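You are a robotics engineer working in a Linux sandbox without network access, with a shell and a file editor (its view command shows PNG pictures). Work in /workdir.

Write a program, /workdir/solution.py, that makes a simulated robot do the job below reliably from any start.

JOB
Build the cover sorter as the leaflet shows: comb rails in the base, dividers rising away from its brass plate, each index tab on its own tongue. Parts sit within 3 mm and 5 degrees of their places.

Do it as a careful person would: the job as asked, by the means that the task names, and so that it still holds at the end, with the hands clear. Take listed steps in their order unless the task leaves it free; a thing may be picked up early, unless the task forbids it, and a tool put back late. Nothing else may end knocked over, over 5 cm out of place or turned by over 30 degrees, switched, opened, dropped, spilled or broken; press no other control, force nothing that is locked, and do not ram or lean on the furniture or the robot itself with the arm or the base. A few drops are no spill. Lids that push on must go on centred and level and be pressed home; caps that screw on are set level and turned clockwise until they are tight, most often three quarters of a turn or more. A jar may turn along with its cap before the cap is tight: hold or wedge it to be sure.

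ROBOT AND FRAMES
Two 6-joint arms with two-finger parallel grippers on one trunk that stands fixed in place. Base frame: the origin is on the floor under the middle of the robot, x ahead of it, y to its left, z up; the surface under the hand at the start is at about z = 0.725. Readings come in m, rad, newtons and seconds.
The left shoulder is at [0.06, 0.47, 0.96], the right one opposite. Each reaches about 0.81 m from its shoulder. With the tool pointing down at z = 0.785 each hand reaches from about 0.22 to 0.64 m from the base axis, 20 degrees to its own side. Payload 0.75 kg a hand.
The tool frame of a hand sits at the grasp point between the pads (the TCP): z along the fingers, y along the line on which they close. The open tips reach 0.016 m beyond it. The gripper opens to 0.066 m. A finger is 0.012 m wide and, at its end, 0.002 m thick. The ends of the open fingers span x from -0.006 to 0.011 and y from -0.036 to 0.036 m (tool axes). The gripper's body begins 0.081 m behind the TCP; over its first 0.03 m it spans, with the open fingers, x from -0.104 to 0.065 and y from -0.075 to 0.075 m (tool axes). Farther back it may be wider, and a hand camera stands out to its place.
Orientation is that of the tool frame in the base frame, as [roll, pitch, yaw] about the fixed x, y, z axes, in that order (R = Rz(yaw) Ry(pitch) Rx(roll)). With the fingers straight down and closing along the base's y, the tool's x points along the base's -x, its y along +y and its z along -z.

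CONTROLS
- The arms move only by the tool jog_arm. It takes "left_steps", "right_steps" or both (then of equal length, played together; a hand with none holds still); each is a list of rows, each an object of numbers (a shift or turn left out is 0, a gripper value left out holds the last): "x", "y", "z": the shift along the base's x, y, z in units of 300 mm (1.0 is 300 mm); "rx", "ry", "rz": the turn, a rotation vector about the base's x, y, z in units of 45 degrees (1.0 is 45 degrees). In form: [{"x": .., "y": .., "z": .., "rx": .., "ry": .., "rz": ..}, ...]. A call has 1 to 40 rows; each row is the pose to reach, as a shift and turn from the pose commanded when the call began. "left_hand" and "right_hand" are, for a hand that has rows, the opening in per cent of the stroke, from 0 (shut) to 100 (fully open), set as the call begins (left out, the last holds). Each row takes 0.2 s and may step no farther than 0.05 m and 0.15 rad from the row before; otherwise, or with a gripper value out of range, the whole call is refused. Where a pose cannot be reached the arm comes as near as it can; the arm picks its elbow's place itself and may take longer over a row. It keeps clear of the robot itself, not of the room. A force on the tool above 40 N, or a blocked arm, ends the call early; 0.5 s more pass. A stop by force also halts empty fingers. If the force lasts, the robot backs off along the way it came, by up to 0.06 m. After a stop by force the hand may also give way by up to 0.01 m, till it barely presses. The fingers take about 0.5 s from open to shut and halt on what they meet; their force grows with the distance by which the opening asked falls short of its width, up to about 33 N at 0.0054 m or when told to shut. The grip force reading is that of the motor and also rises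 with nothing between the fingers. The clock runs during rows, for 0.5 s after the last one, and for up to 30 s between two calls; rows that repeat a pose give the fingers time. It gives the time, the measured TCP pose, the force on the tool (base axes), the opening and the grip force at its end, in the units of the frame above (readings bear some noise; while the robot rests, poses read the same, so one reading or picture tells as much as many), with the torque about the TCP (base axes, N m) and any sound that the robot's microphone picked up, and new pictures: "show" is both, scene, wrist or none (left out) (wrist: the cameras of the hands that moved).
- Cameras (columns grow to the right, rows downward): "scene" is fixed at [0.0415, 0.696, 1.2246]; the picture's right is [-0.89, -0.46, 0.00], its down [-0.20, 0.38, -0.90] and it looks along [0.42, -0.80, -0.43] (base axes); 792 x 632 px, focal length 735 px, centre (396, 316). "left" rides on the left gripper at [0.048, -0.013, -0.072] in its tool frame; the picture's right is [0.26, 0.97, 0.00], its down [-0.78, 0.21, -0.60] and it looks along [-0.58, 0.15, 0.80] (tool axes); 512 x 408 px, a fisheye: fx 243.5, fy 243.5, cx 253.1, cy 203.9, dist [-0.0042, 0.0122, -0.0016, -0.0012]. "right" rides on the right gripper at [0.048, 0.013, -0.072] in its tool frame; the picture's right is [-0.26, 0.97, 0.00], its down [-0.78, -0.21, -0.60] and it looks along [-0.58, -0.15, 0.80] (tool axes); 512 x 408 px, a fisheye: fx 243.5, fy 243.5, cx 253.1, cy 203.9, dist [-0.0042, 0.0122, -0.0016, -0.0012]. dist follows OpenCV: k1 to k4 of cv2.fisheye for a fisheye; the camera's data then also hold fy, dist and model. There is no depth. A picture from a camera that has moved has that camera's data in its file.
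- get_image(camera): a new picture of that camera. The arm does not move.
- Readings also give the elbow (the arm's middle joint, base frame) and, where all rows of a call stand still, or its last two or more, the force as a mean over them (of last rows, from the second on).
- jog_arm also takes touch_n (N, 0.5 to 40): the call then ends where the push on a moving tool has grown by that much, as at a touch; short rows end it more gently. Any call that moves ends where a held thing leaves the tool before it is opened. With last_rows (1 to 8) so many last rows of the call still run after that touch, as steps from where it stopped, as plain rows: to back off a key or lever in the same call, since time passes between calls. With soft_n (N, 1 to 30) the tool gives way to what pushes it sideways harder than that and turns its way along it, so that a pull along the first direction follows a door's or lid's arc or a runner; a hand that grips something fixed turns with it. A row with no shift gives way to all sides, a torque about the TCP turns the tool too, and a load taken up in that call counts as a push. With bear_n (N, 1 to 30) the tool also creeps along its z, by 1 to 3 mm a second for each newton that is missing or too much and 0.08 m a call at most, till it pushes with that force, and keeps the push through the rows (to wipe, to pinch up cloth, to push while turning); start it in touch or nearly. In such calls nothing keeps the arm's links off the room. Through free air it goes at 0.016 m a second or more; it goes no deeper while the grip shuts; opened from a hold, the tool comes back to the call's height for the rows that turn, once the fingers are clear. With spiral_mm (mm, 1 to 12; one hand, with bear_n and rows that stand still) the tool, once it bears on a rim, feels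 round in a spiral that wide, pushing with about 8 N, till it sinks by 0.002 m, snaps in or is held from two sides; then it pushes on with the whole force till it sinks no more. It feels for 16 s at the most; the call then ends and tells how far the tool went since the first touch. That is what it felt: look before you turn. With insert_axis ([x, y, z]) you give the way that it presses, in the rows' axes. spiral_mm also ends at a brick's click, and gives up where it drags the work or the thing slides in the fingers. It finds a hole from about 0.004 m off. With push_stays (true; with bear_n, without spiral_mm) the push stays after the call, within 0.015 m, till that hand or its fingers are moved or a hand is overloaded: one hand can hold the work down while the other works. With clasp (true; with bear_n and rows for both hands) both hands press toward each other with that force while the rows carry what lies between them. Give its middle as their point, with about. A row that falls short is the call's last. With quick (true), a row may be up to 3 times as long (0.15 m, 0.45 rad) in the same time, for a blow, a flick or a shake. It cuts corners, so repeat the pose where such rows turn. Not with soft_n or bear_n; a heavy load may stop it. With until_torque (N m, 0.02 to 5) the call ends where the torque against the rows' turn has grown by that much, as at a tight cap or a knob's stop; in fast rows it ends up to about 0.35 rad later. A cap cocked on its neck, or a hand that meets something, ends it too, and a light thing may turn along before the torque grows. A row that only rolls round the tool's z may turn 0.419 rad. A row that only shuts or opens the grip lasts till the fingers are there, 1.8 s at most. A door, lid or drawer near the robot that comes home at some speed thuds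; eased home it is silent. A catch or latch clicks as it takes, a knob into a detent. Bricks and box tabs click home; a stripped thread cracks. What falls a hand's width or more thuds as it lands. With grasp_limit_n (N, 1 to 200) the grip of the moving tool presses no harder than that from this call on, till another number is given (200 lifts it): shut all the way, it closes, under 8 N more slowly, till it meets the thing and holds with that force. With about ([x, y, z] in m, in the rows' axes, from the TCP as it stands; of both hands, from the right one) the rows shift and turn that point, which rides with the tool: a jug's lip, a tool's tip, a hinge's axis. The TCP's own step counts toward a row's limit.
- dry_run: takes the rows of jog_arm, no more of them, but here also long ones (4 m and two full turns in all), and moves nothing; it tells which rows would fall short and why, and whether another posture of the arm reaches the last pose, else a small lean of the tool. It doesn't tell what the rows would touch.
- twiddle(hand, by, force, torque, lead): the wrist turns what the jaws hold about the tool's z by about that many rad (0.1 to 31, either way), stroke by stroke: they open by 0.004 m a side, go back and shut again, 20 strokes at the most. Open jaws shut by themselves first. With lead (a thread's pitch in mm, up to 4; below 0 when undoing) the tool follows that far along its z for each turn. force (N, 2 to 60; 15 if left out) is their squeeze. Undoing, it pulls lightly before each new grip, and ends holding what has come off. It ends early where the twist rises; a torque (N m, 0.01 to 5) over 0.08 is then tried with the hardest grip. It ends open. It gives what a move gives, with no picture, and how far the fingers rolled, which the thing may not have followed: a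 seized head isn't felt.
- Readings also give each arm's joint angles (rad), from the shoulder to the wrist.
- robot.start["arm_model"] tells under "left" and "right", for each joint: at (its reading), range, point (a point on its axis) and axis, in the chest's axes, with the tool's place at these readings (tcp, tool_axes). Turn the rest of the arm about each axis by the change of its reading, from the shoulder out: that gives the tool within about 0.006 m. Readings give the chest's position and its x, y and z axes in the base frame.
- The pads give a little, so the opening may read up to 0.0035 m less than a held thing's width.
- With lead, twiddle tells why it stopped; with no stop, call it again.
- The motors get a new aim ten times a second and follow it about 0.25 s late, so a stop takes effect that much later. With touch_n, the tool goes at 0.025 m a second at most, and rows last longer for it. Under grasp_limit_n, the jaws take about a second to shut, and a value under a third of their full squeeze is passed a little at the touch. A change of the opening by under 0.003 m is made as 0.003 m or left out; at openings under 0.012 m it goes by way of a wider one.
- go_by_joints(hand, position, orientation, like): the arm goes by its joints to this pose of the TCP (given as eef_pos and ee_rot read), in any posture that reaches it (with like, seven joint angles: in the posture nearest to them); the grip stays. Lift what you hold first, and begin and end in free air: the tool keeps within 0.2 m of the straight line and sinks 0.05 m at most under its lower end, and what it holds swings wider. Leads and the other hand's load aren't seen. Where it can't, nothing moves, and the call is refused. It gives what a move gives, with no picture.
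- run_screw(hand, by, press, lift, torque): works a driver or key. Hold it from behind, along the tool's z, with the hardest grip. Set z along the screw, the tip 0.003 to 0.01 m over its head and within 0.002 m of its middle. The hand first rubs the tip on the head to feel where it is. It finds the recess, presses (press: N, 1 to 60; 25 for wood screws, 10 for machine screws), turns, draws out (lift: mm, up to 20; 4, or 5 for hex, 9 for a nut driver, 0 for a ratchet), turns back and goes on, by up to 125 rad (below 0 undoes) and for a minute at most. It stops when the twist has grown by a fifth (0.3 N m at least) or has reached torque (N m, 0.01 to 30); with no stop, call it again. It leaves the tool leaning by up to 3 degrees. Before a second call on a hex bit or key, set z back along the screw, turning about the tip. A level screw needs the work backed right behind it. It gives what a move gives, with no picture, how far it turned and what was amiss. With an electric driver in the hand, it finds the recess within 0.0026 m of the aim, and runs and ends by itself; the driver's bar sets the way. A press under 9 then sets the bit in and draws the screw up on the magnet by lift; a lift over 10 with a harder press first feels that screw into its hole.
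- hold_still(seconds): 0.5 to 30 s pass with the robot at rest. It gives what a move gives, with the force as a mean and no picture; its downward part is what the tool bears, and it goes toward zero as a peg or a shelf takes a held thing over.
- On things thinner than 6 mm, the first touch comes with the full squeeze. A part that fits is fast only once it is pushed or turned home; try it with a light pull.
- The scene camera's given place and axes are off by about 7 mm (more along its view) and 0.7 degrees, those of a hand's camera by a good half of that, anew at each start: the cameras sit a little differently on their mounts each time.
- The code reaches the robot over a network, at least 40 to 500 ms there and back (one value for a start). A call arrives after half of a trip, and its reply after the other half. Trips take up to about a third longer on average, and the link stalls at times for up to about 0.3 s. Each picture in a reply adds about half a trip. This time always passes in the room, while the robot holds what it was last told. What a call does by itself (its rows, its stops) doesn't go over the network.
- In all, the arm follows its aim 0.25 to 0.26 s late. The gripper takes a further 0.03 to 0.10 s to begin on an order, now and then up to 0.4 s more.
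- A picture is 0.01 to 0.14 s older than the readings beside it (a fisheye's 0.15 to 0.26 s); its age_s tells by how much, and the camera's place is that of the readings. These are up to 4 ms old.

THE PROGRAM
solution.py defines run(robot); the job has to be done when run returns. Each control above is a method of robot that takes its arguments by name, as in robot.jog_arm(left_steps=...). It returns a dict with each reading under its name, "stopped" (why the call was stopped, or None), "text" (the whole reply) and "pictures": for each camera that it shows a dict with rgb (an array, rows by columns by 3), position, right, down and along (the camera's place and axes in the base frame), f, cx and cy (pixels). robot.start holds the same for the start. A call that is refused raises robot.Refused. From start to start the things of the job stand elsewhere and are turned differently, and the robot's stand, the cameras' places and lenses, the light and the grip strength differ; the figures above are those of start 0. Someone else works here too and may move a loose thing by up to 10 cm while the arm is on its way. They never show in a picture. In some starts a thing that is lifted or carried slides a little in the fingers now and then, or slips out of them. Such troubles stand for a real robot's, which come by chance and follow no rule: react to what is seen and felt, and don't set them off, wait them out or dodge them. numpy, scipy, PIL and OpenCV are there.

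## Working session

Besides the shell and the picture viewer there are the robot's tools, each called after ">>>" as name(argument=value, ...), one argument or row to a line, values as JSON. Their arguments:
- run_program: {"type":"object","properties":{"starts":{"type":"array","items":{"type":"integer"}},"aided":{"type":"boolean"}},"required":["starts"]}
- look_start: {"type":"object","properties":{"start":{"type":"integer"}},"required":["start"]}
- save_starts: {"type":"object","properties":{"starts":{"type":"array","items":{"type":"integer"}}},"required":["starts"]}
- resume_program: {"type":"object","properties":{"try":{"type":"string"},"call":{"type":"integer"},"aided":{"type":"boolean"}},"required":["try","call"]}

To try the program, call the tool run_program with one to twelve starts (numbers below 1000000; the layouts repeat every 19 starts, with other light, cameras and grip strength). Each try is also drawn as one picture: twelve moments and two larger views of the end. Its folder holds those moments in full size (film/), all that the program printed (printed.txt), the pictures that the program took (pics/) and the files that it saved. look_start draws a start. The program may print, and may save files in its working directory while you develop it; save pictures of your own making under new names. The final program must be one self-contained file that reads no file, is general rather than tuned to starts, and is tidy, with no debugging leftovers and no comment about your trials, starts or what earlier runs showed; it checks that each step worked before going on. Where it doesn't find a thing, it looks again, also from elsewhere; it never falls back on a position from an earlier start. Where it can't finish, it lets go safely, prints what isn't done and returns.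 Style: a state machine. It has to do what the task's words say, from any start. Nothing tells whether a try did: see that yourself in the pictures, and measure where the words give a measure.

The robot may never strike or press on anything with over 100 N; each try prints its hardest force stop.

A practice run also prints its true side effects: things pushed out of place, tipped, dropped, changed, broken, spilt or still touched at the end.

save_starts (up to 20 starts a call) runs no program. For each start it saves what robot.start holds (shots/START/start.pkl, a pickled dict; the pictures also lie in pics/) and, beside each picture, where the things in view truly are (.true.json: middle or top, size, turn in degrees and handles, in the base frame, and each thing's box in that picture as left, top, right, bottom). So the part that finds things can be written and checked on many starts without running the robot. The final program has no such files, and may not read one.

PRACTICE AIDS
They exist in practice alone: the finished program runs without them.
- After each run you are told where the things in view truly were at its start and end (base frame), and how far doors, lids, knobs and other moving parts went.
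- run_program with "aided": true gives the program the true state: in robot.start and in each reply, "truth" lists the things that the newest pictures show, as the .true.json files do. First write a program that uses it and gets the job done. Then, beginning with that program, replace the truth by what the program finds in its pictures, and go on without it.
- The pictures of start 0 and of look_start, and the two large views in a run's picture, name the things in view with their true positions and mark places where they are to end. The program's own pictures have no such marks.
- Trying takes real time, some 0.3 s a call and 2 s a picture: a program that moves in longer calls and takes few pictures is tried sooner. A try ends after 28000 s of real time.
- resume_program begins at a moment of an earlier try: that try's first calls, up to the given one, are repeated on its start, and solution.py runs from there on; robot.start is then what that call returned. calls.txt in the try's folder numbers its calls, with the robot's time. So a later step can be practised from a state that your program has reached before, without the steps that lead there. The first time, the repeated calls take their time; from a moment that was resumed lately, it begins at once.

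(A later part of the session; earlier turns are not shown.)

```bash
cd /workdir && cat src/e_motion.py src/g_planning.py
```

```text
# --------------------------------------------------------------------------------------
# Motion. A joint rests within a band round its aim; the aim is led by that much.
# --------------------------------------------------------------------------------------
SAG_UNLOADED = np.array([0, 0.005, 0, 0, -0.001, 0])
SAG_PER_LOAD = np.array([0, 0.0024, 0.0017, 0, 0.009, 0])
BAND_UNLOADED = np.array([0.0022, 0.0056, 0.003, 0.0025, 0.003, 0.0025])
BAND_PER_LOAD = np.array([0, 0.0018, 0.001, 0, 0.003, 0])
LONGEST_SPAN = 0.602
JOINT_STEPS = np.array([0.05, 0.055, 0.08, 0.12, 0.11, 0.13])


class Drive:
    """Moves one arm through jog_arm and keeps track of what was commanded."""

    def __init__(self, robot, arm, listener):
        self.robot, self.arm, self.listener = robot, arm, listener
        self.command = arm.forward(arm.joints)
        self.in_step = False
        self.trim = np.zeros((2, 6))
        self.last_run = np.zeros(6)

    def aim(self):
        return self.arm.solve(self.command)

    def band(self, joints):
        """The leads with which the joints slide backward and forward."""
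        loads = self.arm.loads(joints)
        sag, width = SAG_UNLOADED + SAG_PER_LOAD * loads, BAND_UNLOADED + BAND_PER_LOAD * np.abs(loads)
        return self.trim[0] - sag - width, self.trim[1] - sag + width

    def get_in_step(self):
        """Make the commanded pose a known one; only in free air."""
        target = self.arm.forward(self.arm.joints + np.mean(self.band(self.arm.joints), axis=0))
        like = np.insert(self.arm.joints * self.arm.signs, 2, 0)
        self.listener(self.robot.go_by_joints(
            hand=self.arm.name, position=target[:3, 3].tolist(), like=like.tolist(),
            orientation=Rotation.from_matrix(target[:3, :3]).as_euler("xyz").tolist()))
        self.command, self.in_step = target, True

    def send(self, aims, hold=1, opening=None, show=None):
        """Command these joint vectors one after the other. Returns the reply of the last call."""
        poses, last = [], self.command
        for target in self.arm.forward(np.array(aims)):
            wrist = self.arm.wrist(target)
            target[:3, 3] -= wrist * max(0, 1 - LONGEST_SPAN / np.linalg.norm(wrist))
            poses += between(last, target, 0.045, 0.14)
            last = target
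        poses += [last] * hold
        while poses:
            count = next((k for k, target in enumerate(poses[:40]) if turn_between(self.command, target) > 2.8), 40)
            batch, poses = poses[:count], poses[count:]
            arguments = {self.arm.name + "_steps": [self._row(target) for target in batch]}
            if opening is not None:
                arguments[self.arm.name + "_hand"] = float(np.clip(100 * opening / FULL_OPENING, 0, 100))
            if show and not poses:
                arguments["show"] = show
            reply = self.robot.jog_arm(**arguments)
            self.command = batch[-1]
            self.listener(reply)
            if reply["stopped"] or "out of reach" in reply["text"]:
                self.command, self.in_step = self.arm.forward(self.arm.joints), False
                break
        return reply

    def _row(self, target):
        shift = (target[:3, 3] - self.command[:3, 3]) / 0.3
        turn = rotation_vector(target[:3, :3] @ self.command[:3, :3].T) / (np.pi / 4)
        return dict(zip(("x", "y", "z", "rx", "ry", "rz"), np.r_[shift, turn].tolist()))

    def follow(self, path, steady=False, **options):
        """Lead the joints along a path of readings.

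        A steady move carries on with the leads that the last one left, so pushes add up;
        any other starts afresh, and learns from where the joints come to rest.
        """
        first, last, aims, run = self.arm.joints, self.arm.joints, [], np.zeros(6)
        backward, forward = self.band(last)
        share = (self.aim() - last - backward) / (forward - backward)
        least, most = 0, 1
        if steady:
            least = np.where(self.last_run < -0.001, share, np.minimum(0, share))
            most = np.where(self.last_run > 0.001, share, np.maximum(1, share))
        for joints in path:
            step, last = joints - last, joints
            run = np.where(step * run < 0, 0, run) + step
            share = np.clip(share + step / 0.003, np.minimum(least, most), np.maximum(least, most))
            backward, forward = self.band(joints)
            aims.append(joints + backward + share * (forward - backward))
        reply = self.send(aims, **options)
        self.last_run = np.where((self.arm.joints - first) * run > 0, self.arm.joints - first, 0)
        if self.in_step and not steady:
            miss = np.clip(last - self.arm.joints, -0.006, 0.006)
            self.trim += 0.15 * miss * np.array([run < -0.015, run > 0.015])
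        return reply

    def relax(self, **options):
        """Aim at where the arm is, so that it presses on nothing."""
        self.last_run = np.zeros(6)
        return self.send([self.arm.joints + np.mean(self.band(self.arm.joints), axis=0)], **options)


# --------------------------------------------------------------------------------------
# Planning: grips, places, and ways through free air
# --------------------------------------------------------------------------------------
PAD = np.array((0.0035, 0, 0.006))
TAKING_GAP, LEAVING_GAP = 0.014, 0.008
STAND_OFF, HOVER = 0.05, 0.022
LIP_DEPTH = 0.0055
AMPLE = 0.02
EASY, REGRIP = 3.0, 1.5
TRUNK_FRONT = 0.13
EITHER_WAY = (np.eye(4), upright(0, 0, 0, np.pi))


class Grips:
    """Tool poses in a part's frame, each with the width between the pads and a cost.

    A skewed grip is taken with the tool turned about the upright; the part swivels as the jaws shut.
    """

    def __init__(self, rows):
        self.tools, self.widths, self.costs, skews = (np.array(column) for column in zip(*rows))
        self.takes = np.array([upright(0, 0, 0, skew) for skew in skews]) @ self.tools
        self.openings = self.widths + TAKING_GAP + 0.014 * (skews != 0)
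        self.costs += (skews != 0) + (skews / 0.35) ** 2


def pads_at(point, heading, lean):
    return tool_pose(point, heading, np.radians(lean)) @ pose(-PAD)


def plate_grips(top, thickness):
    return Grips([(pads_at((x, 0, top - 0.009), heading, lean), thickness, (x / 0.05) ** 2 + ((lean - 20) / 40) ** 2, 0.0)
                  for x, heading, lean in product((np.arange(6) - 2.5) * SLOT_PITCH, (0, np.pi), range(-45, 46, 5))])


def tab_grips():
    """By its faces or by its ends."""
    point = (0, 0, TAB_SIZE[2] - 0.009)
    by_faces = [(pads_at(point, heading, lean), TAB_SIZE[1], (lean / 35) ** 2, skew)
                for heading, lean, skew in product((0, np.pi), range(-55, 56, 5), (0, -0.25, 0.25, -0.5, 0.5))
                if not skew or abs(lean) >= 30]
    by_ends = [(pads_at(point, heading, lean), TAB_SIZE[0], 0.3 + (lean / 35) ** 2, 0.0)
               for heading, lean in product((-np.pi / 2, np.pi / 2), range(-55, 56, 5))]
    return Grips(by_faces + by_ends)


def lip_grips():
    """The base is pinched by the lip between a groove and its side."""
    inner, outer, rows = GROOVE_X + GROOVE_WIDTH / 2, BASE_SIZE[0] / 2, []
    for x, y, heading, lean in product((-1, 1), np.linspace(-0.08, 0.08, 9), (-np.pi / 2, np.pi / 2), range(-40, 41, 10)):
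        tool = pads_at((x * (inner + outer) / 2, y, 0), heading, lean)
        tool[2, 3] += BASE_SIZE[2] - LIP_DEPTH - transform(tool, FINGER_PIECES[0][:4])[:, 2].min()
        rows.append((tool, outer - inner, (lean / 25) ** 2 + (y / 0.08) ** 2, 0.0))
    grips = Grips(rows)
    grips.openings = grips.widths + 0.0045
    return grips


class Place:
    """Where a part may rest. It first engages 'depth' above that, and is lined up by two supports if given."""

    def __init__(self, parent, local, depth=0.0, supports=(), either_way=True):
        self.parent, self.local, self.depth, self.supports = parent, local, depth, supports
        self.turns = EITHER_WAY if either_way else EITHER_WAY[:1]

    def targets(self, rest):
        return [(self, turn, rest) for turn in self.turns]

    def nominal(self):
        return self.local if self.parent is None else self.parent.pose() @ self.local

    def pose(self):
        if not self.supports:
            return self.nominal()
        left, right = (transform(body.pose(), point) for body, point in self.supports)
        return upright(*(left + right)[:2] / 2, self.nominal()[2, 3], np.arctan2(*(right - left)[1::-1]))


class Move:
    """One hand takes a part with a grip and brings it to a place, maybe half turned."""

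    def __init__(self, cost, hand, grip, place, turn):
        self.cost, self.hand, self.grip, self.place, self.turn = cost, hand, grip, place, turn

    def goal(self):
        return self.place.pose() @ self.turn


def shortfall(margin, ample):
    """A cost that grows as a margin shrinks, and is infinite without one."""
    return np.where(margin < 0, np.inf, np.clip(1 - margin / ample, 0, 1) ** 2)


class Planner:
    def __init__(self, world):
        self.world = world
        self.tabletop = None

    def obstacles(self, without=()):
        return [(body.shape, body.pose()) for body in self.world.solids() if body not in without]

    def clearance(self, tools, points, obstacles):
        """For each tool pose, the least room to spare round points that ride on the tool."""
        placed, room = transform_by_each(tools, points[:, :3]), points[:, 3]
        floor = TABLE_Z if self.tabletop is None else grid_lookup(self.tabletop.heights, placed)
        spare = np.minimum(placed[..., 2] - floor, placed[..., 0] - TRUNK_FRONT + room) - room
        within = AMPLE + room.max()
        low, high = placed.min(axis=(0, 1)) - within, placed.max(axis=(0, 1)) + within
        for shape, place in obstacles:
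            reach = np.linalg.norm(np.abs(shape.bounds).max(axis=0))
            if (place[:3, 3] > low - reach).all() and (place[:3, 3] < high + reach).all():
                spare = np.minimum(spare, shape.distance(transform(inverse(place), placed), within) - room)
        return np.minimum(spare.min(axis=1), AMPLE)

    def tool_costs(self, hand, tools, openings, rise, obstacles):
        """What each tool pose costs, with the open hand's way in and out and the lift."""
        stages = np.array([tools, tools @ pose(-EZ * STAND_OFF / 2), tools @ pose(-EZ * STAND_OFF), pose(EZ * rise) @ tools])
        joints = hand.joints_for(stages)
        costs = shortfall(hand.arm.leeway(joints).min(axis=0), 0.25)
        costs[np.ptp(joints, axis=0).max(axis=1) > 0.9] = np.inf
        for opening in np.unique(openings):
            chosen = np.isfinite(costs) & (openings == opening)
            if chosen.any():
                spare = self.clearance(stages[:, chosen].reshape(-1, 4, 4), hand_points(opening), obstacles)
                costs[chosen] += 2 * shortfall(spare.reshape(len(stages), -1).min(axis=0) + 0.001, 0.008)
        return costs

    def taking_costs(self, part, place, rise, obstacles):
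        grips = part.grips
        return {hand: grips.costs + self.tool_costs(hand, place @ grips.takes, grips.openings, rise, obstacles)
                for hand in self.world.hands.values()}

    def best_move(self, part, taking, targets, obstacles):
        """The cheapest move to one of the targets, each a place, a turn and what is left to pay from there."""
        best = Move(np.inf, None, None, None, None)
        for (place, turn, rest), (hand, costs) in product(targets, taking.items()):
            if rest + costs.min() < best.cost:
                total = rest + costs
                open_to = total < best.cost
                total[open_to] += self.tool_costs(hand, place.pose() @ turn @ part.grips.tools[open_to],
                                                  part.grips.widths[open_to] + LEAVING_GAP, place.depth + HOVER, obstacles)
                if total.min() < best.cost:
                    best = Move(total.min(), hand, total.argmin(), place, turn)
        return best

    def move_from(self, part, place, depth, targets, obstacles):
        return self.best_move(part, self.taking_costs(part, place, depth + HOVER, obstacles), targets, obstacles)

    def next_move(self, part, places, free_seats, spots):
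        """The move that takes a part to one of the places, or to a seat or spot where it can be gripped anew."""
        obstacles = self.obstacles([part.body])
        taking = self.taking_costs(part, part.body.pose(), part.place.depth + HOVER, obstacles)
        targets = [target for place in places for target in place.targets(0.0)]
        best = self.best_move(part, taking, targets, obstacles)
        if best.cost > EASY:
            targets += [(seat, turn, REGRIP + self.move_from(part, seat.pose() @ turn, seat.depth, targets, obstacles).cost)
                        for seat in free_seats for turn in EITHER_WAY]
            best = self.best_move(part, taking, targets, obstacles)
        for spot in spots:
            if best.cost < EASY + REGRIP:
                break
            move = self.best_move(part, taking, spot.targets(REGRIP), obstacles)
            if move.cost < best.cost:
                move.cost += self.move_from(part, spot.pose(), 0.0, targets, obstacles).cost
                best = min(best, move, key=lambda option: option.cost)
        return best

    def spots(self, obstacles, count=5):
        """Places on the bare table, in easy reach of the left hand and well apart from everything."""
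        points = grid_at(0.015)[::5, ::5].reshape(-1, 3)
        room = grid_lookup(self.tabletop.room, points) + 0.015
        for shape, place in obstacles:
            tall = max(0.0, place[2, 3] + shape.bounds[1, 2] - TABLE_Z - 0.06)
            flat = transform(inverse(place), points) * (1, 1, 0) + EZ * shape.bounds[1, 2] / 2
            room = np.minimum(room, shape.distance(flat, 0.2) - tall)
        merit = np.minimum(room, 0.07) - 0.15 * np.linalg.norm(points[:, :2] - (0.42, 0.33), axis=1)
        merit[room < 0.035] = -np.inf
        spots = []
        while np.isfinite(merit.max()) and len(spots) < 4 * count:
            point = points[merit.argmax()]
            spots += [Place(None, upright(*point[:2], TABLE_Z, yaw)) for yaw in np.arange(4) * np.pi / 4]
            merit[np.linalg.norm(points - point, axis=1) < 0.06] = -np.inf
        return spots

    def viewpoint(self, hands, point, direction, distance=0.22):
        """A hand and a pose from which its camera sees a point, as nearly as may be from a direction."""
        count, random, obstacles = 1500, self.world.random, self.obstacles()
        away = direction / np.linalg.norm(direction) + 0.45 * random.standard_normal((count, 3))
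        away[:, 2] = np.abs(away[:, 2])
        away /= np.linalg.norm(away, axis=1, keepdims=True)
        apart = distance * random.uniform(0.85, 1.5, count)
        across = np.cross(away, random.standard_normal((count, 3)))
        across /= np.linalg.norm(across, axis=1, keepdims=True)
        tools = np.tile(np.eye(4), (count, 1, 1))
        tools[:, :3, :3] = np.stack([np.cross(across, -away), across, -away], axis=2) @ axis_rotation(1, 0.17)
        wish = np.arccos(np.clip(away @ direction / np.linalg.norm(direction), -1, 1)) + 0.5 * apart / distance
        best = (np.inf, None, None)
        for hand in hands:
            tools[:, :3, 3] = point + apart[:, None] * away - tools[:, :3, :3] @ hand.camera.local[:3, 3]
            joints = hand.joints_for(tools)
            costs = wish + 0.3 * shortfall(hand.arm.leeway(joints), 0.25) + 0.03 * np.abs(joints - hand.arm.joints).max(axis=1)
            chosen = np.argsort(costs)[:150]
            costs = costs[chosen] + shortfall(self.clearance(tools[chosen], hand_points(FULL_OPENING), obstacles) - 0.015, 0.005)
            for shape, place in obstacles:
                into = inverse(place)
                costs += 2 * shape.hides(transform(into, point), transform(into, point + apart[chosen, None] * away[chosen]))
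            if costs.min() < best[0]:
                best = (costs.min(), hand, tools[chosen[costs.argmin()]].copy())
        return best[1:]

    def route(self, hand, goal, points, obstacles):
        """Joint vectors that lead to a goal, raised on the way as far as it takes, and the room along them."""
        def raised(joints, rise):
            tool = pose(EZ * rise) @ hand.arm.forward(joints)
            wrist = hand.arm.wrist(tool)
            allowed = np.sqrt(max(0.58 ** 2 - wrist[2] ** 2, 0.04))
            tool[:2, 3] -= wrist[:2] * max(0, 1 - allowed / np.linalg.norm(wrist[:2]))
            solved = hand.arm.solve(tool)
            fit = hand.arm.leeway(solved) > -0.04 and np.abs(solved - joints)[3:].max() < 1.2
            return solved if fit else np.r_[solved[:3], joints[3:]]

        start, best = hand.arm.joints, (-np.inf, None)
        ends = self.clearance(hand.poses_at(np.array([start, goal])), points, obstacles)
        for rises in sorted(product((0, 0.05, 0.1, 0.16, 0.23), repeat=2), key=sum):
            corners = [start] + [raised(joints, rise) for joints, rise in zip((start, goal), rises) if rise] + [goal]
            samples = np.concatenate([np.linspace(a, b, 2 + int(np.abs((b - a) / JOINT_STEPS).max() * 2))
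                                      for a, b in zip(corners, corners[1:])])
            tools = hand.poses_at(samples)
            to_ends = np.linalg.norm(tools[:, None, :3, 3] - tools[[0, -1], :3, 3], axis=2)
            wanted = np.minimum(AMPLE, (ends + 0.25 * to_ends).min(axis=1))
            lack = np.minimum(self.clearance(tools, points, obstacles) - wanted, room_to_stand(hand.arm.forward(samples))).min()
            best = max(best, (lack - 0.01 * sum(rises), corners[1:]), key=lambda option: option[0])
            if lack > -0.002:
                break
        return best[1], best[0]
```

```bash
cd /workdir && cat src/h_kit.py src/i_station.py src/j_scout.py
```

```text
# --------------------------------------------------------------------------------------
# The kit in the world: its parts, where they are, and where they belong
# --------------------------------------------------------------------------------------
IN_RACK = (0.001, 0.001, 0.0003, 0.008, 0.001, 0.004)


class Part:
    """A part enters its place with two feet, 'span' apart; 'play' is how loosely it then sits."""

    def __init__(self, body, grips, home, span, play, colour=None):
        self.body, self.grips, self.home, self.span, self.play, self.colour = body, grips, home, span, play, colour
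        self.place = None


class Kit:
    def __init__(self, world):
        self.world = world
        self.base = self._body("base", base_shape())
        self.rail_rack = self._body("rail rack", block_shape(RAIL_RACK_SIZE))
        self.divider_rack = self._body("divider rack", block_shape(DIVIDER_RACK_SIZE))
        self.board = Part(self.base, lip_grips(), None, 0.0, None)
        self.rails = [self._rail(side) for side in (-1, 1)]
        self.dividers = [self._divider(rank) for rank in range(7)]
        self.tabs = [self._tab(rank) for rank in range(1, 7)]
        self.packing = {
            self.rail_rack: [(rail, pose((0, (k - 0.5) * RAIL_RACK_PITCH, RACK_FLOOR))) for k, rail in enumerate(self.rails)],
            self.divider_rack: [(self.dividers[rank], pose((0, (k - 3) * DIVIDER_RACK_PITCH, RACK_FLOOR)))
                                for k, rank in enumerate(RACK_ORDER)],
        }

    def _body(self, name, shape):
        return self.world.add(name, shape, np.eye(4), None, np.full(6, 0.001))

    def _rail(self, side):
        home = Place(self.base, upright(side * GROOVE_X, 0, BASE_SIZE[2] - GROOVE_DEPTH, np.pi / 2), GROOVE_DEPTH)
        return Part(self._body("comb rail", rail_shape()), plate_grips(RAIL_SIZE[2], RAIL_SIZE[1]), home,
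                    RAIL_SIZE[0], (0.0004, 0.0004, 0.0002, 0.015, 0.001, 0.003))

    def _divider(self, rank):
        along = (rank - 3) * SLOT_PITCH
        slots = [(rail.body, (along, 0, RAIL_SIZE[2] - SLOT_DEPTH)) for rail in self.rails]
        home = Place(self.base, pose((0, along, BASE_SIZE[2])), 2 * SLOT_DEPTH, slots, either_way=TONGUE_X[rank] is None)
        return Part(self._body(f"divider {rank + 1}", divider_shape(rank)), plate_grips(DIVIDER_HEIGHTS[rank], DIVIDER_THICKNESS),
                    home, 2 * GROOVE_X, (0.0008, 0.0008, 0.0003, 0.015, 0.001, 0.004))

    def _tab(self, rank):
        home = Place(self.dividers[rank].body, pose((TONGUE_X[rank], 0, DIVIDER_HEIGHTS[rank])), TONGUE_HEIGHT)
        return Part(self._body(f"{TAB_COLOURS[rank]} tab", block_shape(TAB_SIZE)), tab_grips(), home,
                    0.0, (0.0004, 0.0004, 0.0003, 0.02, 0.01, 0.03), TAB_COLOURS[rank])

    def in_order(self):
        """The leaflet's order: rails, dividers from the back, the three back tabs, the three front tabs.

        The rail farther from the left arm goes first, so that the other groove is free to hand it over in.
        """
        rails = sorted(self.rails, key=lambda rail: rail.home.pose()[1, 3])
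        return rails + self.dividers[::-1] + self.tabs[3:] + self.tabs[:3]

    def rest(self, part, place, spreads, turn=EITHER_WAY[0]):
        """A part stands in a place; only a divider that waits there may be told from its half turn."""
        part.place, part.body.present = place, True
        self.world.put(part.body, place.local @ turn if part in self.dividers[1:] else place.local, place.parent, spreads)

    def unpack(self, rack):
        for part, local in self.packing[rack]:
            self.rest(part, Place(rack, local, rack.shape.bounds[1, 2] - RACK_FLOOR), IN_RACK)

    def free_seats(self, part):
        """The empty seats of a part's fellows, in which it can be handed from one arm to the other."""
        fellows = next(group for group in (self.rails, self.dividers, self.tabs) if part in group)
        taken = [fellow.place for fellow in fellows] + [part.home]
        return [fellow.home for fellow in fellows if fellow.home not in taken]

    def built(self, base):
        """The shapes of the base with its rails and dividers, were it to stand at this pose."""
        return [(self.base.shape, base)] + [(part.body.shape, base @ part.home.local) for part in self.rails + self.dividers]


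def choose_site(kit, planner):
    """The pose, within a straight slide, at which the arms can best reach all the base's seats."""
    here, outline = kit.base.pose(), kit.base.shape.points[kit.base.shape.strides >= 0.008]
    outline = outline[(outline[:, 2] > BASE_SIZE[2] - 0.001) & (np.abs(outline[:, :2]).max(axis=1) > 0.104)]
    sites = np.array([upright(here[0, 3] - ahead, here[1, 3] + aside, TABLE_Z, yaw_of(here) + turn)
                      for ahead in np.arange(0, 0.25, 0.015) for aside in np.arange(-6, 7) * 0.012
                      for turn in np.arange(-2, 3) * 0.1])
    front = transform_by_each(sites, outline)[..., 0].min(axis=1)
    sites = sites[front > min(planner.tabletop.edge, transform(here, outline)[:, 0].min() - 0.001)]
    obstacles = planner.obstacles([kit.base] + [tab.body for tab in kit.tabs])
    points = np.c_[outline, np.zeros(len(outline))]
    room_here = planner.clearance(here[None], points, obstacles)[0]
    for share in (0.25, 0.5, 0.75, 1.0):
        room = planner.clearance(here + share * (sites - here), points, obstacles)
        sites, room = sites[room > min(0.008, room_here - 0.001)], room[room > min(0.008, room_here - 0.001)]

    def reach(hand, part, places):
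        tools = places[:, None] @ part.grips.tools
        return shortfall(hand.arm.leeway(hand.arm.solve(tools), tools) - 0.04, 0.25)

    def easiest(hand, part, local, extra=0.0):
        return (part.grips.costs + extra + reach(hand, part, sites @ local)).min(axis=1)

    left, right = planner.world.hands["left"], planner.world.hands["right"]
    costs = shortfall(room, AMPLE)
    for part in kit.dividers:
        from_rack = reach(right, part, part.body.pose()[None])
        costs += 0.5 * np.min([np.minimum(12, easiest(right, part, part.home.local @ turn, from_rack)) for turn in part.home.turns], axis=0)
    tab_homes = [kit.dividers[rank].home.local @ kit.tabs[rank - 1].home.local for rank in (1, 6)]
    for part, homes in ((kit.rails[0], [rail.home.local for rail in kit.rails]), (kit.tabs[0], tab_homes)):
        by_left, by_right = ([easiest(hand, part, home) for home in homes] for hand in (left, right))
        handed_over = REGRIP + np.min(by_left, axis=0) + np.sum(by_right, axis=0)
        costs += np.minimum(50, np.min(by_left, axis=0) + np.minimum(np.max(by_left, axis=0), handed_over))
    slide = np.linalg.norm(sites[:, :2, 3] - here[:2, 3], axis=1) + 0.2 * np.linalg.norm(sites[:, :2, 0] - here[:2, 0], axis=1)
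    return sites[np.argmin(costs + 3 * slide + 0.6 * (slide > 0.001))]


def tab_in_the_way(kit, planner, tab, site):
    """Whether a tab stands where the base will slide, or would be hard to take beside the built sorter."""
    here, place = kit.base.pose(), tab.body.pose()
    corners = transform(place, tab.body.shape.points)
    if any(kit.base.shape.distance(transform(inverse(step), corners), 0.02).min() < 0.015
           for step in between(here, site, 0.01, 0.05)):
        return True
    now = planner.obstacles([tab.body])
    later = planner.obstacles([tab.body, kit.base]) + kit.built(site)
    before, after = (min(costs.min() for costs in planner.taking_costs(tab, place, HOVER, obstacles).values())
                     for obstacles in (now, later))
    return after > before + 0.5


def move_aside(kit, planner, tab, site):
    """The move that takes a tab to a spot clear of the base's way and of the built sorter."""
    now = planner.obstacles([tab.body])
    way = [(kit.base.shape, step) for step in between(kit.base.pose(), site, 0.03, 0.1)]
    on_base = [Place(kit.base, upright(0, 0, BASE_SIZE[2], yaw)) for yaw in np.arange(4) * np.pi / 4]
    return planner.next_move(tab, planner.spots(now + way + kit.built(site), 2), on_base, [])


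# --------------------------------------------------------------------------------------
# The robot: its hands move, look, take and let go, and the world keeps up with them
# --------------------------------------------------------------------------------------
PARKED = {"left": tool_pose((0.29, 0.38, 1.03), np.pi), "right": tool_pose((0.33, -0.39, 1.05), np.pi)}
FINGER_SPREAD = (0.0002, 0.0002, 0.0002, 0.001, 0.001, 0.001)
SLIP_SPREAD = (0.0005, 0, 0.0005, 0, 0.005, 0)
SEEING_RANGE, SURE_FIT = 0.5, 0.75


class Trouble(Exception):
    """A step did not work out; maybe a body was lost from sight."""

    def __init__(self, text, lost=None):
        super().__init__(text)
        self.lost = lost


class Shot:
    """A hand's picture, with the readings at which it was taken."""

    def __init__(self, hand, data):
        self.hand, self.joints, self.picture = hand, hand.arm.joints, Picture(data)

    def placed(self):
        """The picture, with its camera where it is now thought to have been."""
        self.picture.eye = self.hand.poses_at(self.joints) @ self.hand.camera.local
        return self.picture


class Station:
    def __init__(self, robot):
        self.robot = robot
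        self.world = World({name: Arm(name, robot.start) for name in PARKED})
        self.planner = Planner(self.world)
        self.hands = list(self.world.hands.values())
        self.reply = robot.start
        for hand in self.hands:
            mount = inverse(hand.arm.forward(hand.joints)) @ Picture(robot.start["pictures"][hand.name]).given_pose
            hand.camera = self.world.add("camera", None, mount, hand, MOUNT_SPREAD)
            hand.fingers = self.world.add("fingers", None, np.eye(4), hand, FINGER_SPREAD)
            hand.drive = Drive(robot, hand.arm, self.listen)

    def listen(self, reply):
        self.reply = reply
        for hand in self.hands:
            hand.arm.read(reply)
        self.world.take_readings()

    def held_by(self, hand):
        return [body for body in self.world.solids() if body.parent is hand]

    def follow(self, hand, path, **options):
        if not hand.drive.in_step:
            hand.drive.get_in_step()
        reply = hand.drive.follow(path, **options)
        if not hand.drive.in_step:
            raise Trouble(f"the {hand.name} arm was stopped ({reply['stopped'] or 'out of reach'})")

    def guide(self, hand, tool, step=0.008, **options):
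        """Move the tool along a straight line."""
        self.follow(hand, hand.joints_for(np.array(between(hand.pose(), tool, step, 0.05))), **options)

    def travel(self, hand, tool, **options):
        """Move the tool, and what it holds, over everything that is in the way."""
        held = self.held_by(hand)
        points = [hand_points(max(hand.arm.opening, options.get("opening", 0)))]
        for body in held:
            outline = transform(body.local, body.shape.points[body.shape.strides >= 0.004])
            points.append(np.c_[outline, np.full(len(outline), 0.002)])
        corners, room = self.planner.route(hand, hand.joints_for(tool), np.concatenate(points), self.planner.obstacles(held))
        if room < -AMPLE:
            raise Trouble(f"the {hand.name} hand has no free way")
        path = [hand.arm.joints]
        for corner in corners:
            start = path[-1]
            shares = np.linspace(0, 1, 3 + int(1.3 * np.abs((corner - start) / JOINT_STEPS).max()))[1:]
            path += [start + (corner - start) * share * share * (3 - 2 * share) for share in shares]
        self.follow(hand, path[1:], **options)

    def park(self, hand):
        if np.linalg.norm(hand.pose()[:3, 3] - PARKED[hand.name][:3, 3]) > 0.04:
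            self.travel(hand, PARKED[hand.name])

    def make_way_for(self, hand):
        for other in self.hands:
            if other is not hand:
                self.park(other)

    def shoot(self, hand):
        """Take a picture at rest; the empty fingers in it tell how the camera sits."""
        if not hand.drive.in_step:
            hand.drive.get_in_step()
        data = hand.drive.send([hand.drive.aim()], hold=0, show="wrist").get("pictures", {}).get(hand.name)
        shot = Shot(hand, data or self.robot.get_image(camera=hand.name)["pictures"][hand.name])
        if not self.held_by(hand):
            hand.fingers.shape = finger_shape(hand.arm.opening)
            self.world.observe(shot.picture, hand.camera, [hand.fingers])
        self.world.mask_fingers(shot.picture, hand)
        return shot

    @contextmanager
    def back_at(self, shot):
        """For a while, the world's arm stands as it did for a shot."""
        arm = shot.hand.arm
        now, arm.joints = arm.joints, shot.joints
        self.world.take_readings()
        yield
        arm.joints = now
        self.world.take_readings()

    def study(self, shot, bodies, least=0.5):
        """Learn from a shot, new or old, where some bodies are."""
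        with self.back_at(shot):
            return self.world.observe(shot.picture, shot.hand.camera, bodies, least)

    def nearby(self, shot):
        eye = shot.placed().eye[:3, 3]
        return [body for body in self.world.solids() if np.linalg.norm(body.pose()[:3, 3] - eye) < SEEING_RANGE]

    def look(self, hand, needed=()):
        """Learn from a new picture; what is needed, and is not where it should be, is sought a little way off."""
        shot = self.shoot(hand)
        for body in self.held_by(hand):
            self.world.loosen(body, SLIP_SPREAD)
        report = self.study(shot, self.nearby(shot))
        for body, spreads in needed:
            for scale in (1, 2.5):
                if report.get(body, (0,))[0] < SURE_FIT:
                    before = self.world.snapshot()
                    self.world.loosen(body, scale * np.array(spreads))
                    fit = self.study(shot, [body])[body]
                    if fit[0] > report.get(body, (0,))[0] + 0.05:
                        report[body] = fit
                    else:
                        self.world.restore(before)
            if report.get(body, (0,))[0] < 0.5:
                raise Trouble(f"the {body.name} is not where it should be", body)
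        return shot


# --------------------------------------------------------------------------------------
# Scouting: pictures from above, and the kit found in them
# --------------------------------------------------------------------------------------
# Where each hand looks from: x, y, z, and the heading and lean of the tool in degrees.
LOOKOUTS = {
    "left": ((0.34, 0.06, 1.04, 180, -8), (0.27, 0.12, 1.02, 180, 5), (0.42, 0.16, 1.03, 180, -20),
             (0.48, 0.32, 1.03, 180, -20), (0.38, 0.36, 1.03, 180, -5)),
    "right": ((0.36, -0.10, 1.06, 180, -8), (0.38, -0.26, 1.08, 180, -8), (0.42, -0.26, 1.08, 90, 0)),
}
GOOD_FIT = 0.62
BRASS_HALF_WIDTH = 0.03


class Scout:
    def __init__(self, station, kit):
        self.station, self.world, self.kit = station, station.world, kit
        self.shots = []
        self.rounds = 0

    def survey(self):
        """Take new pictures of the table, each round from somewhat other places."""
        self.shots = []
        for hand in self.station.hands:
            self.station.make_way_for(hand)
            for *place, heading, lean in LOOKOUTS[hand.name]:
                x, y, turn = self.world.random.uniform(-1, 1, 3) * min(self.rounds, 1)
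                tool = tool_pose(place + 0.03 * np.array((x, y, 0)), np.radians(heading + 25 * turn), np.radians(lean))
                if hand.arm.leeway(hand.arm.solve(tool)) > 0:
                    self.station.travel(hand, tool, opening=FULL_OPENING)
                    self.shots.append(self.station.shoot(hand))
        self.rounds += 1

    def _best_shots(self, body, count):
        """The shots that show the most of a body's edges."""
        def shown(shot):
            picture = shot.placed()
            pixels, seen = picture.view(transform(body.pose(), body.shape.points[::8]))
            return seen.sum() / np.linalg.norm(body.pose()[:3, 3] - picture.eye[:3, 3])

        return sorted(self.shots, key=shown, reverse=True)[:count]

    def _fit(self, body, shots):
        """The share of a body's edges that these shots bear out."""
        shares, counts = np.array([self.station.study(shot, [body], 0.4)[body] for shot in shots]).T
        return shares @ counts / (counts.sum() + 4)

    def _settle(self, body, trials):
        """Keep the best of some trials, each of which sets a body down and returns how well it fits."""
        before, best = self.world.snapshot(), (GOOD_FIT, None)
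        body.present = True
        for trial in trials:
            best = max(best, (trial(), self.world.snapshot()), key=lambda outcome: outcome[0])
            self.world.restore(before)
        body.present = best[1] is not None
        self.world.restore(best[1] or before)
        return body.present

    def _try_at(self, body, place, spreads):
        self.world.put(body, place, None, spreads)
        return self._fit(body, self._best_shots(body, 3))

    def _try_base_in(self, shot, place):
        """The place is trusted as the camera saw it, wherever that camera truly was."""
        base = self.kit.base
        with self.station.back_at(shot):
            self.world.put(base, inverse(shot.picture.eye) @ place, shot.hand.camera, (0.012, 0.012, 0.04, 0.1, 0.1, 0.06))
            self.world.attach(base, None)
        self.world.impose(base, None, upright(*base.pose()[:2, 3], TABLE_Z, yaw_of(base.pose())), on_table(1, 1))
        return self._fit(base, [shot] + [other for other in self._best_shots(base, 3) if other is not shot][:2])

    def find_base(self):
        base, template, found = self.kit.base, base_template(self.kit.base.shape), []
        for shot in self.shots:
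            matches = Overview([shot.placed()]).match(template, np.arange(0, np.pi, 0.05), 2)
            found += [(score, shot, place) for score, place in matches]
        found.sort(key=lambda match: -match[0])
        if not self._settle(base, [partial(self._try_base_in, shot, place) for _, shot, place in found[:5]]):
            return False
        for shot in self._best_shots(base, len(self.shots)):
            self.station.study(shot, [base])
        return True

    def _yellowness(self, shots, side):
        """How much yellower the middle of the base's front or back is than its flanks, and how well that is seen."""
        along = np.linspace(-0.09, 0.09, 61)
        middle, flanks = np.abs(along) < BRASS_HALF_WIDTH - 0.006, np.abs(along) > BRASS_HALF_WIDTH + 0.012
        face = np.array([(x, side * (BASE_SIZE[1] / 2 + 0.001), z) for z in (0.008, 0.012) for x in along])
        total = weight = 0.0
        for shot in shots:
            picture = shot.placed()
            pixels, seen = picture.view(transform(self.kit.base.pose(), face), self.world.solids())
            height = np.linalg.norm(np.subtract(*pixels.reshape(2, -1, 2)), axis=1).mean()
            yellow = picture.lookup(picture.tints(), pixels) @ (-0.5, -1)
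            on_plate, beside = seen & np.tile(middle, 2), seen & np.tile(flanks, 2)
            if on_plate.sum() > 10 and beside.sum() > 10 and height > 0.5:
                total += height ** 2 * (np.median(yellow[on_plate]) - np.median(yellow[beside]))
                weight += height ** 2
        return total / max(weight, 1e-9), np.sqrt(weight)

    def find_front(self):
        """Turn the base's frame so that the brass plate is at its front; look closer till that is plain."""
        base, shots = self.kit.base, list(self.shots)
        for looks_left in range(4, -1, -1):
            (front, front_seen), (back, back_seen) = (self._yellowness(shots, side) for side in (-1, 1))
            if abs(front - back) > 0.1 and (front_seen if front > back else back_seen) > 1.8 or not looks_left:
                break
            side = -1 if front_seen < back_seen else 1
            hand, tool = self.station.planner.viewpoint(
                self.station.hands, transform(base.pose(), (0, side * (BASE_SIZE[1] / 2 + 0.002), BASE_SIZE[2] / 2)),
                base.pose()[:3, :3] @ (0, side, 0.9))
            if hand is not None:
                self.station.make_way_for(hand)
                self.station.travel(hand, tool)
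                shots.append(self.station.look(hand))
        evidence = min(front_seen, 3) * (front - 0.08) - min(back_seen, 3) * (back - 0.08)
        if evidence < 0:
            self.world.turn_frame(base, EITHER_WAY[1])
        return abs(evidence) > 0.1

    def find_rack(self, rack, colour):
        """A rack is fitted with all that it holds, as one piece."""
        parts = [(part.body.shape, local) for part, local in self.kit.packing[rack]]
        overview = Overview([shot.placed() for shot in self.shots], self.world.solids())
        matches = overview.match(rack_template(rack.shape, parts, colour), np.arange(0, 2 * np.pi, 0.05), 8)
        bare, rack.shape = rack.shape, merged_shape([(rack.shape, np.eye(4))] + parts)
        found = self._settle(rack, [partial(self._try_at, rack, place, on_table(0.005, 0.04)) for _, place in matches])
        rack.shape = bare
        if found:
            self.kit.unpack(rack)
        return found

    def find_tab(self, tab):
        overview = Overview([shot.placed() for shot in self.shots], [body for body in self.world.solids() if body is not tab.body])
        matches = overview.match(tab_template(tab.body.shape, tab.colour), np.arange(0, np.pi, 0.15), 4)
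        found = self._settle(tab.body, [partial(self._try_at, tab.body, place, on_table(0.003, 0.15))
                                        for score, place in matches if score > max(0.5, matches[0][0] - 0.12)])
        if found:
            tab.place = Place(None, tab.body.pose())
        return found
```

```bash
cd /workdir && cat src/k_seating.py src/l_builder.py dev/trace.py dev/logwrap.py
```

```text
# --------------------------------------------------------------------------------------
# Seating: a held part is lined up by eye, lowered, and lifted and tried again where it catches
# --------------------------------------------------------------------------------------
IN_HAND = (0.003, 0.0002, 0.002, 0.002, 0.04, 0.002)
NUDGED = on_table(0.002, 0.015)


class Seating:
    """The lead foot is the one on the camera's side; offsets and heights are that foot's, from its goal."""

    def __init__(self, station, part, move):
        self.station, self.world, self.part, self.move, self.hand = station, station.world, part, move, move.hand
        self.side = np.sign(inverse(part.body.local)[0, 0]) or 1.0
        self.foot = pose(EX * self.side * part.span / 2)

    def offset(self):
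        """The lead foot's offset along and across the part, its height, and the other foot's."""
        seen = inverse(self.move.goal()) @ self.part.body.pose()
        lead, trail = transform(seen, np.outer((1, -1), self.foot[:3, 3]))
        return np.r_[(lead - self.foot[:3, 3]) * (self.side, 1, 1), trail[2]]

    def wanted(self, along, across, height, trailing=None):
        tilt = 0 if trailing is None else self.side * (trailing - height) / self.part.span
        return self.move.goal() @ self.foot @ pose((along * self.side, across, height), rotation(EY * tilt)) @ inverse(self.foot)

    def bring(self, place, step=0.004, **options):
        self.station.guide(self.hand, place @ inverse(self.part.body.local), step, **options)

    def look(self):
        needed = [(self.part.body, IN_HAND)]
        if self.move.place.parent is not None:
            self.world.loosen(self.move.place.parent, on_table(0.0003, 0.001))
        return self.station.look(self.hand, needed)

    def line_up(self, along, across, height, trailing=None, within=0.0004, rounds=6):
        """Correct by the readings until the lead foot is where it is wanted."""
        for _ in range(rounds):
            place = self.wanted(along, across, height, trailing)
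            off = inverse(place @ self.foot) @ self.part.body.pose() @ self.foot
            if np.abs(off[:2, 3]).max() < within and abs(off[2, 3]) < 0.002 and abs(yaw_of(off)) * self.part.span < 3 * within:
                return
            self.bring(place)

    def lower(self, along, across, height, trailing=None, stride=0.004):
        """Go down in strides for as long as the part follows."""
        level = self.offset()[2]
        rise = 0 if trailing is None else trailing - height
        while level > height + 1e-4:
            level = max(height, level - stride)
            self.bring(self.wanted(along, across, level, level + rise if rise else None), 0.002, steady=True)
            if self.offset()[2] > level + 0.0035:
                return False
        return True

    def dither(self, attempt):
        """Offsets that try the aim first, and then ever farther to its sides."""
        return 0.0005 * ((attempt + 1) // 2) * (-1) ** attempt

    def seat_rail(self):
        """One corner goes into the groove first, and is pushed to the groove's end; then the rail is levelled."""
        gate, rise = GROOVE_DEPTH, 0.009
        self.line_up(-0.003, 0, gate + 0.008, gate + 0.008 + rise, 0.001)
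        for attempt in range(12):
            across = self.dither(attempt % 7)
            self.look()
            self.line_up(-0.003, across, gate + 0.002, gate + 0.002 + rise)
            self.lower(-0.003, across, 0.002, 0.002 + rise)
            self.look()
            if self.offset()[2] < gate - 0.003:
                for along in (0.0005, 0.002):
                    self.bring(self.wanted(along, 0, 0.001, 0.001 + rise), 0.001, steady=True)
                for trailing in (0.006, 0.002, -0.002, -0.002):
                    self.bring(self.wanted(0.001, 0, min(trailing, -0.001), trailing), 0.002, steady=True)
                self.look()
                if self.offset()[2:].max() < 0.002:
                    return
            self.bring(self.wanted(-0.002, 0, gate + 0.005, gate + 0.005 + rise))
        raise Trouble("the rail does not go into its groove")

    def seat_plainly(self, gates):
        """Level through each gate in turn."""
        self.line_up(0, 0, gates[0] + 0.008, None, 0.001)
        for gate in gates:
            for attempt in range(12):
                aside = self.dither(attempt % 7)
                along, across = (aside, 0) if gate < gates[0] else (aside * (attempt % 4 > 1), aside)
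                self.look()
                self.line_up(along, across, gate + 0.003)
                self.lower(along, across, gate - 0.007)
                if self.offset()[2:].max() < gate - 0.003:
                    break
                self.bring(self.wanted(0, 0, gate + 0.004))
            else:
                raise Trouble(f"the {self.part.body.name} does not go in")
            below = [other for other in gates if other < gate]
            self.lower(0, 0, below[0] + 0.004 if below else -0.003)
        self.look()
        if self.offset()[2:].max() > 0.002:
            raise Trouble(f"the {self.part.body.name} does not go home")

    def set_down(self):
        self.look()
        self.line_up(0, 0, 0.005, None, 0.002)
        self.lower(0, 0, -0.003, None, 0.003)


# --------------------------------------------------------------------------------------
# The job, as a state machine
# --------------------------------------------------------------------------------------
class State(Enum):
    SURVEY = auto()
    CHOOSE = auto()
    APPROACH = auto()
    GRASP = auto()
    DRAW = auto()
    LIFT = auto()
    CARRY = auto()
    SEAT = auto()
    RELEASE = auto()
    DONE = auto()


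class Builder:
    def __init__(self, robot):
        self.station = Station(robot)
        self.world, self.planner = self.station.world, self.station.planner
        self.kit = Kit(self.world)
        self.scout = Scout(self.station, self.kit)
        self.part = self.move = self.site = None
        self.draws_left = 4

    def run(self):
        state = State.SURVEY
        while state is not State.DONE:
            state = getattr(self, state.name.lower())()

    def survey(self):
        kit, scout = self.kit, self.scout
        scout.survey()
        if not (scout.find_base() and scout.find_rack(kit.rail_rack, "cherry") and scout.find_rack(kit.divider_rack, "plywood")):
            raise Trouble("the kit is not found")
        if not all([scout.find_tab(tab) for tab in kit.tabs]):
            raise Trouble("a tab is not found")
        for shot in scout.shots:
            self.station.study(shot, self.station.nearby(shot))
        self.planner.tabletop = Tabletop([shot.placed() for shot in scout.shots], self.world.solids())
        if not scout.find_front():
            raise Trouble("the brass plate is not found")
        return State.CHOOSE

    def choose(self):
        kit, planner = self.kit, self.planner
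        if self.draws_left:
            self.site = choose_site(kit, planner)
            for tab in kit.tabs:
                if tab_in_the_way(kit, planner, tab, self.site):
                    self.part, self.move = tab, move_aside(kit, planner, tab, self.site)
                    if self.move.hand is not None:
                        return State.APPROACH
            if not np.allclose(self.site, kit.base.pose(), atol=0.004):
                self.draws_left -= 1
                targets = Place(None, self.site, -HOVER, either_way=False).targets(0)
                self.part = kit.board
                self.move = planner.move_from(kit.board, kit.base.pose(), -HOVER, targets, planner.obstacles([kit.base]))
                if self.move.hand is not None:
                    return State.APPROACH
            self.draws_left = 0
        self.part = next((part for part in kit.in_order() if part.place is not part.home), None)
        if self.part is None:
            return State.DONE
        spots = planner.spots(planner.obstacles([self.part.body])) if self.part.colour else []
        self.move = planner.next_move(self.part, [self.part.home], kit.free_seats(self.part), spots)
        if self.move.hand is None:
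            raise Trouble(f"no hand can move the {self.part.body.name}")
        return State.APPROACH

    def approach(self):
        station, hand, body, grips = self.station, self.move.hand, self.part.body, self.part.grips
        take, needed = grips.takes[self.move.grip], [(body, on_table(0.004, 0.05))]
        station.make_way_for(hand)
        station.travel(hand, body.pose() @ take @ pose(-EZ * STAND_OFF), opening=grips.openings[self.move.grip])
        station.look(hand, needed)
        near = pose(-EZ * (0.01 if self.part is self.kit.board else 0.025))
        station.guide(hand, body.pose() @ take @ near)
        station.look(hand, needed)
        for _ in range(3):
            if abs((inverse(hand.pose()) @ body.pose() @ take)[1, 3]) > 0.0008:
                station.guide(hand, body.pose() @ take @ near)
        station.guide(hand, body.pose() @ take, 0.005)
        for _ in range(2):
            if np.linalg.norm((inverse(hand.pose()) @ body.pose() @ take)[:3, 3]) > 0.002:
                station.guide(hand, body.pose() @ take, steady=True)
        return State.GRASP

    def grasp(self):
        hand, body, grips = self.move.hand, self.part.body, self.part.grips
        hand.drive.relax(opening=0.0, hold=3)
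        if not -0.0036 < hand.arm.opening - grips.widths[self.move.grip] < 0.002:
            raise Trouble(f"the {body.name} is not between the fingers")
        if self.part is self.kit.board:
            return State.DRAW
        self.world.attach(body, hand)
        self.world.loosen(body, (0.0007, 0.003, 0.0003, 0.03, 0.005, 0.3 if self.part.colour else 0.02))
        for _ in range(2):
            self.world.impose(hand, body, grips.tools[self.move.grip], (1, 0.0003, 1, 0.005, 1, 0.005))
        return State.LIFT

    def draw(self):
        station, hand, base = self.station, self.move.hand, self.kit.base
        grip = inverse(base.pose()) @ hand.pose()
        for number, place in enumerate(between(base.pose(), self.site, 0.008, 0.03) + [self.site] * 2):
            station.guide(hand, place @ grip, 0.003, steady=True)
            if number % 3 == 2:
                self.track_base(grip)
        hand.drive.relax()
        self.track_base(grip)
        hand.drive.relax(opening=self.part.grips.openings[self.move.grip], hold=3)
        station.guide(hand, hand.pose() @ pose(-EZ * STAND_OFF))
        self.world.loosen(base, NUDGED)
        station.look(hand, [(base, NUDGED)])
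        return State.CHOOSE

    def track_base(self, grip):
        hand, base = self.move.hand, self.kit.base
        yaw = yaw_of(base.pose())
        middle = hand.pose()[:3, 3] - rotation(EZ * yaw) @ grip[:3, 3]
        self.world.put(base, upright(*middle[:2], TABLE_Z, yaw), None, (0.004, 0.006, 0.001, 0.01, 0.01, 0.05))
        self.station.look(hand, [(base, NUDGED)])

    def lift(self):
        hand = self.move.hand
        self.station.guide(hand, pose(EZ * (self.part.place.depth + HOVER)) @ hand.pose(), 0.005)
        self.part.place = None
        self.station.look(hand, [(self.part.body, IN_HAND)])
        return State.CARRY

    def carry(self):
        above = pose(EZ * (self.move.place.depth + HOVER)) @ self.move.goal()
        self.station.travel(self.move.hand, above @ inverse(self.part.body.local))
        self.station.look(self.move.hand, [(self.part.body, IN_HAND)])
        return State.SEAT

    def seat(self):
        seating, depth = Seating(self.station, self.part, self.move), self.move.place.depth
        if not depth:
            seating.set_down()
        elif self.part in self.kit.rails:
            seating.seat_rail()
        else:
            seating.seat_plainly((depth,) if self.part.colour else (depth, depth / 2))
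        return State.RELEASE

    def release(self):
        hand, part, place = self.move.hand, self.part, self.move.place
        hand.drive.relax()
        seated = part.body.pose()
        hand.drive.relax(opening=part.grips.widths[self.move.grip] + LEAVING_GAP, hold=3)
        if place.parent is None:
            self.kit.rest(part, Place(None, upright(*seated[:2, 3], TABLE_Z, yaw_of(seated))), on_table(0.002, 0.1))
        else:
            self.kit.rest(part, place, part.play, self.move.turn)
        self.station.guide(hand, hand.pose() @ pose(-EZ * STAND_OFF), 0.006)
        self.station.look(hand, [(part.body, IN_HAND)])
        return State.CHOOSE


def run(robot):
    Builder(robot).run()


# ---- dev tracing ----
TR=[]; STOP_AFTER=globals().get('STOP_AFTER')
def _note(st,*a): TR.append('%d %.0f '%(len(getattr(st.robot,'log',[]))-1,st.reply.get('clock',0))+' '.join(str(x) for x in a))
def _mm(v): return '['+' '.join('%.1f'%(1000*x) for x in v)+']'
def _wrap_state(name):
    f=getattr(Builder,name)
    def g(s):
        r=f(s)
        ex=''
        if name=='choose' and s.part is not None and s.move is not None and s.move.hand is not None:
            m=s.move; ex='%s %s grip %d cost %.1f home %s goal %s %.0f'%(s.part.body.name,m.hand.name,m.grip,m.cost,m.place is s.part.home,_mm(m.goal()[:3,3]),np.degrees(yaw_of(m.goal())))
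        if name in('approach','grasp','lift','carry'):
            o=s.part.grips.tools[s.move.grip]; d=inverse(o)@inverse(s.part.body.pose())@s.move.hand.pose(); ex='tool off %s %s w %.1f'%(_mm(d[:3,3]),_mm(rotation_vector(d)),1000*s.move.hand.arm.opening)
        if name in('draw','survey'): ex='base %s %.1f'%(_mm(s.kit.base.pose()[:3,3]),np.degrees(yaw_of(s.kit.base.pose())))
        if name=='release' and s.move.place.parent is not None:
            d=inverse(s.part.place.local)@s.part.body.local; ex='rest %s %s'%(_mm(d[:3,3]),_mm(rotation_vector(d)))
        _note(s.station,name.upper(),'->',r.name,ex)
        if name=='choose' and STOP_AFTER and STOP_AFTER(s): return State.DONE
        return r
    setattr(Builder,name,g)
for _s in State:
    if hasattr(Builder,_s.name.lower()): _wrap_state(_s.name.lower())
_bring=Seating.bring
def _b(s,place,*a,**k):
    _bring(s,place,*a,**k); g=inverse(s.move.goal()); w=transform(g@place,s.foot[:3,3])-s.foot[:3,3]; d=inverse(place)@s.part.body.pose()
    _note(s.station,'   steady' if k.get('steady') else '   bring ',_mm(w*(s.side,1,1)),'got',_mm(s.offset()),'rot',_mm(rotation_vector(d)))
Seating.bring=_b
_slook=Seating.look
def _l(s,*a,**k):
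    r=_slook(s,*a,**k); _note(s.station,'   look -> ',_mm(s.offset()),'yaw %.1f'%(1000*yaw_of(inverse(s.move.goal())@s.part.body.pose())),'sd',_mm(s.world.spread(s.part.body,s.move.place.parent))); return r
Seating.look=_l
_study=Station.study
def _st(s,shot,bodies,least=0.5):
    r=_study(s,shot,bodies,least)
    if least==0.5: _note(s,'      fit',' '.join('%s:%d/%d'%(b.name.replace('divider ','d').replace(' tab','').replace('comb ','').replace(' rack','R'),100*a,n) for b,(a,n) in r.items() if n>=9))
    return r
Station.study=_st
_tb_=Builder.track_base
def _t(s,*a):
    _tb_(s,*a); _note(s.station,'   base',_mm(s.kit.base.pose()[:3,3]),'%.1f'%np.degrees(yaw_of(s.kit.base.pose())),'hand',_mm(s.move.hand.pose()[:3,3]),'w %.1f'%(1000*s.move.hand.arm.opening))
Builder.track_base=_t
_run0=run
def run(robot):
    try: _run0(robot)
    finally: open('trace.txt','w').write('\n'.join(TR)+'\n'); print([t for t in TR if '->' in t and 'look' not in t][-1:])


import pickle as _pickle, time as _time, traceback as _tb
class _Logged:
    def __init__(s, robot):
        s._r = robot; s.start = robot.start; s.Refused = robot.Refused; s.log = [('start', {}, robot.start)]; s.notes = {}
    def __getattr__(s, name):
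        f = getattr(s._r, name)
        def call(**k):
            try: r = f(**k)
            except s.Refused as e:
                s.log.append((name, k, {'refused': str(e)})); raise
            s.log.append((name, k, r)); return r
        return call
_real_run = run
def run(robot):
    w = _Logged(robot); t0 = _time.time()
    try: _real_run(w)
    except Exception: open('error.txt','w').write(_tb.format_exc()); print(_tb.format_exc()[-160:])
    finally:
        _pickle.dump(w.log, open('log.pkl', 'wb')); print('wall %.0f cpu %.0f' % (_time.time() - t0, _time.process_time()))
```

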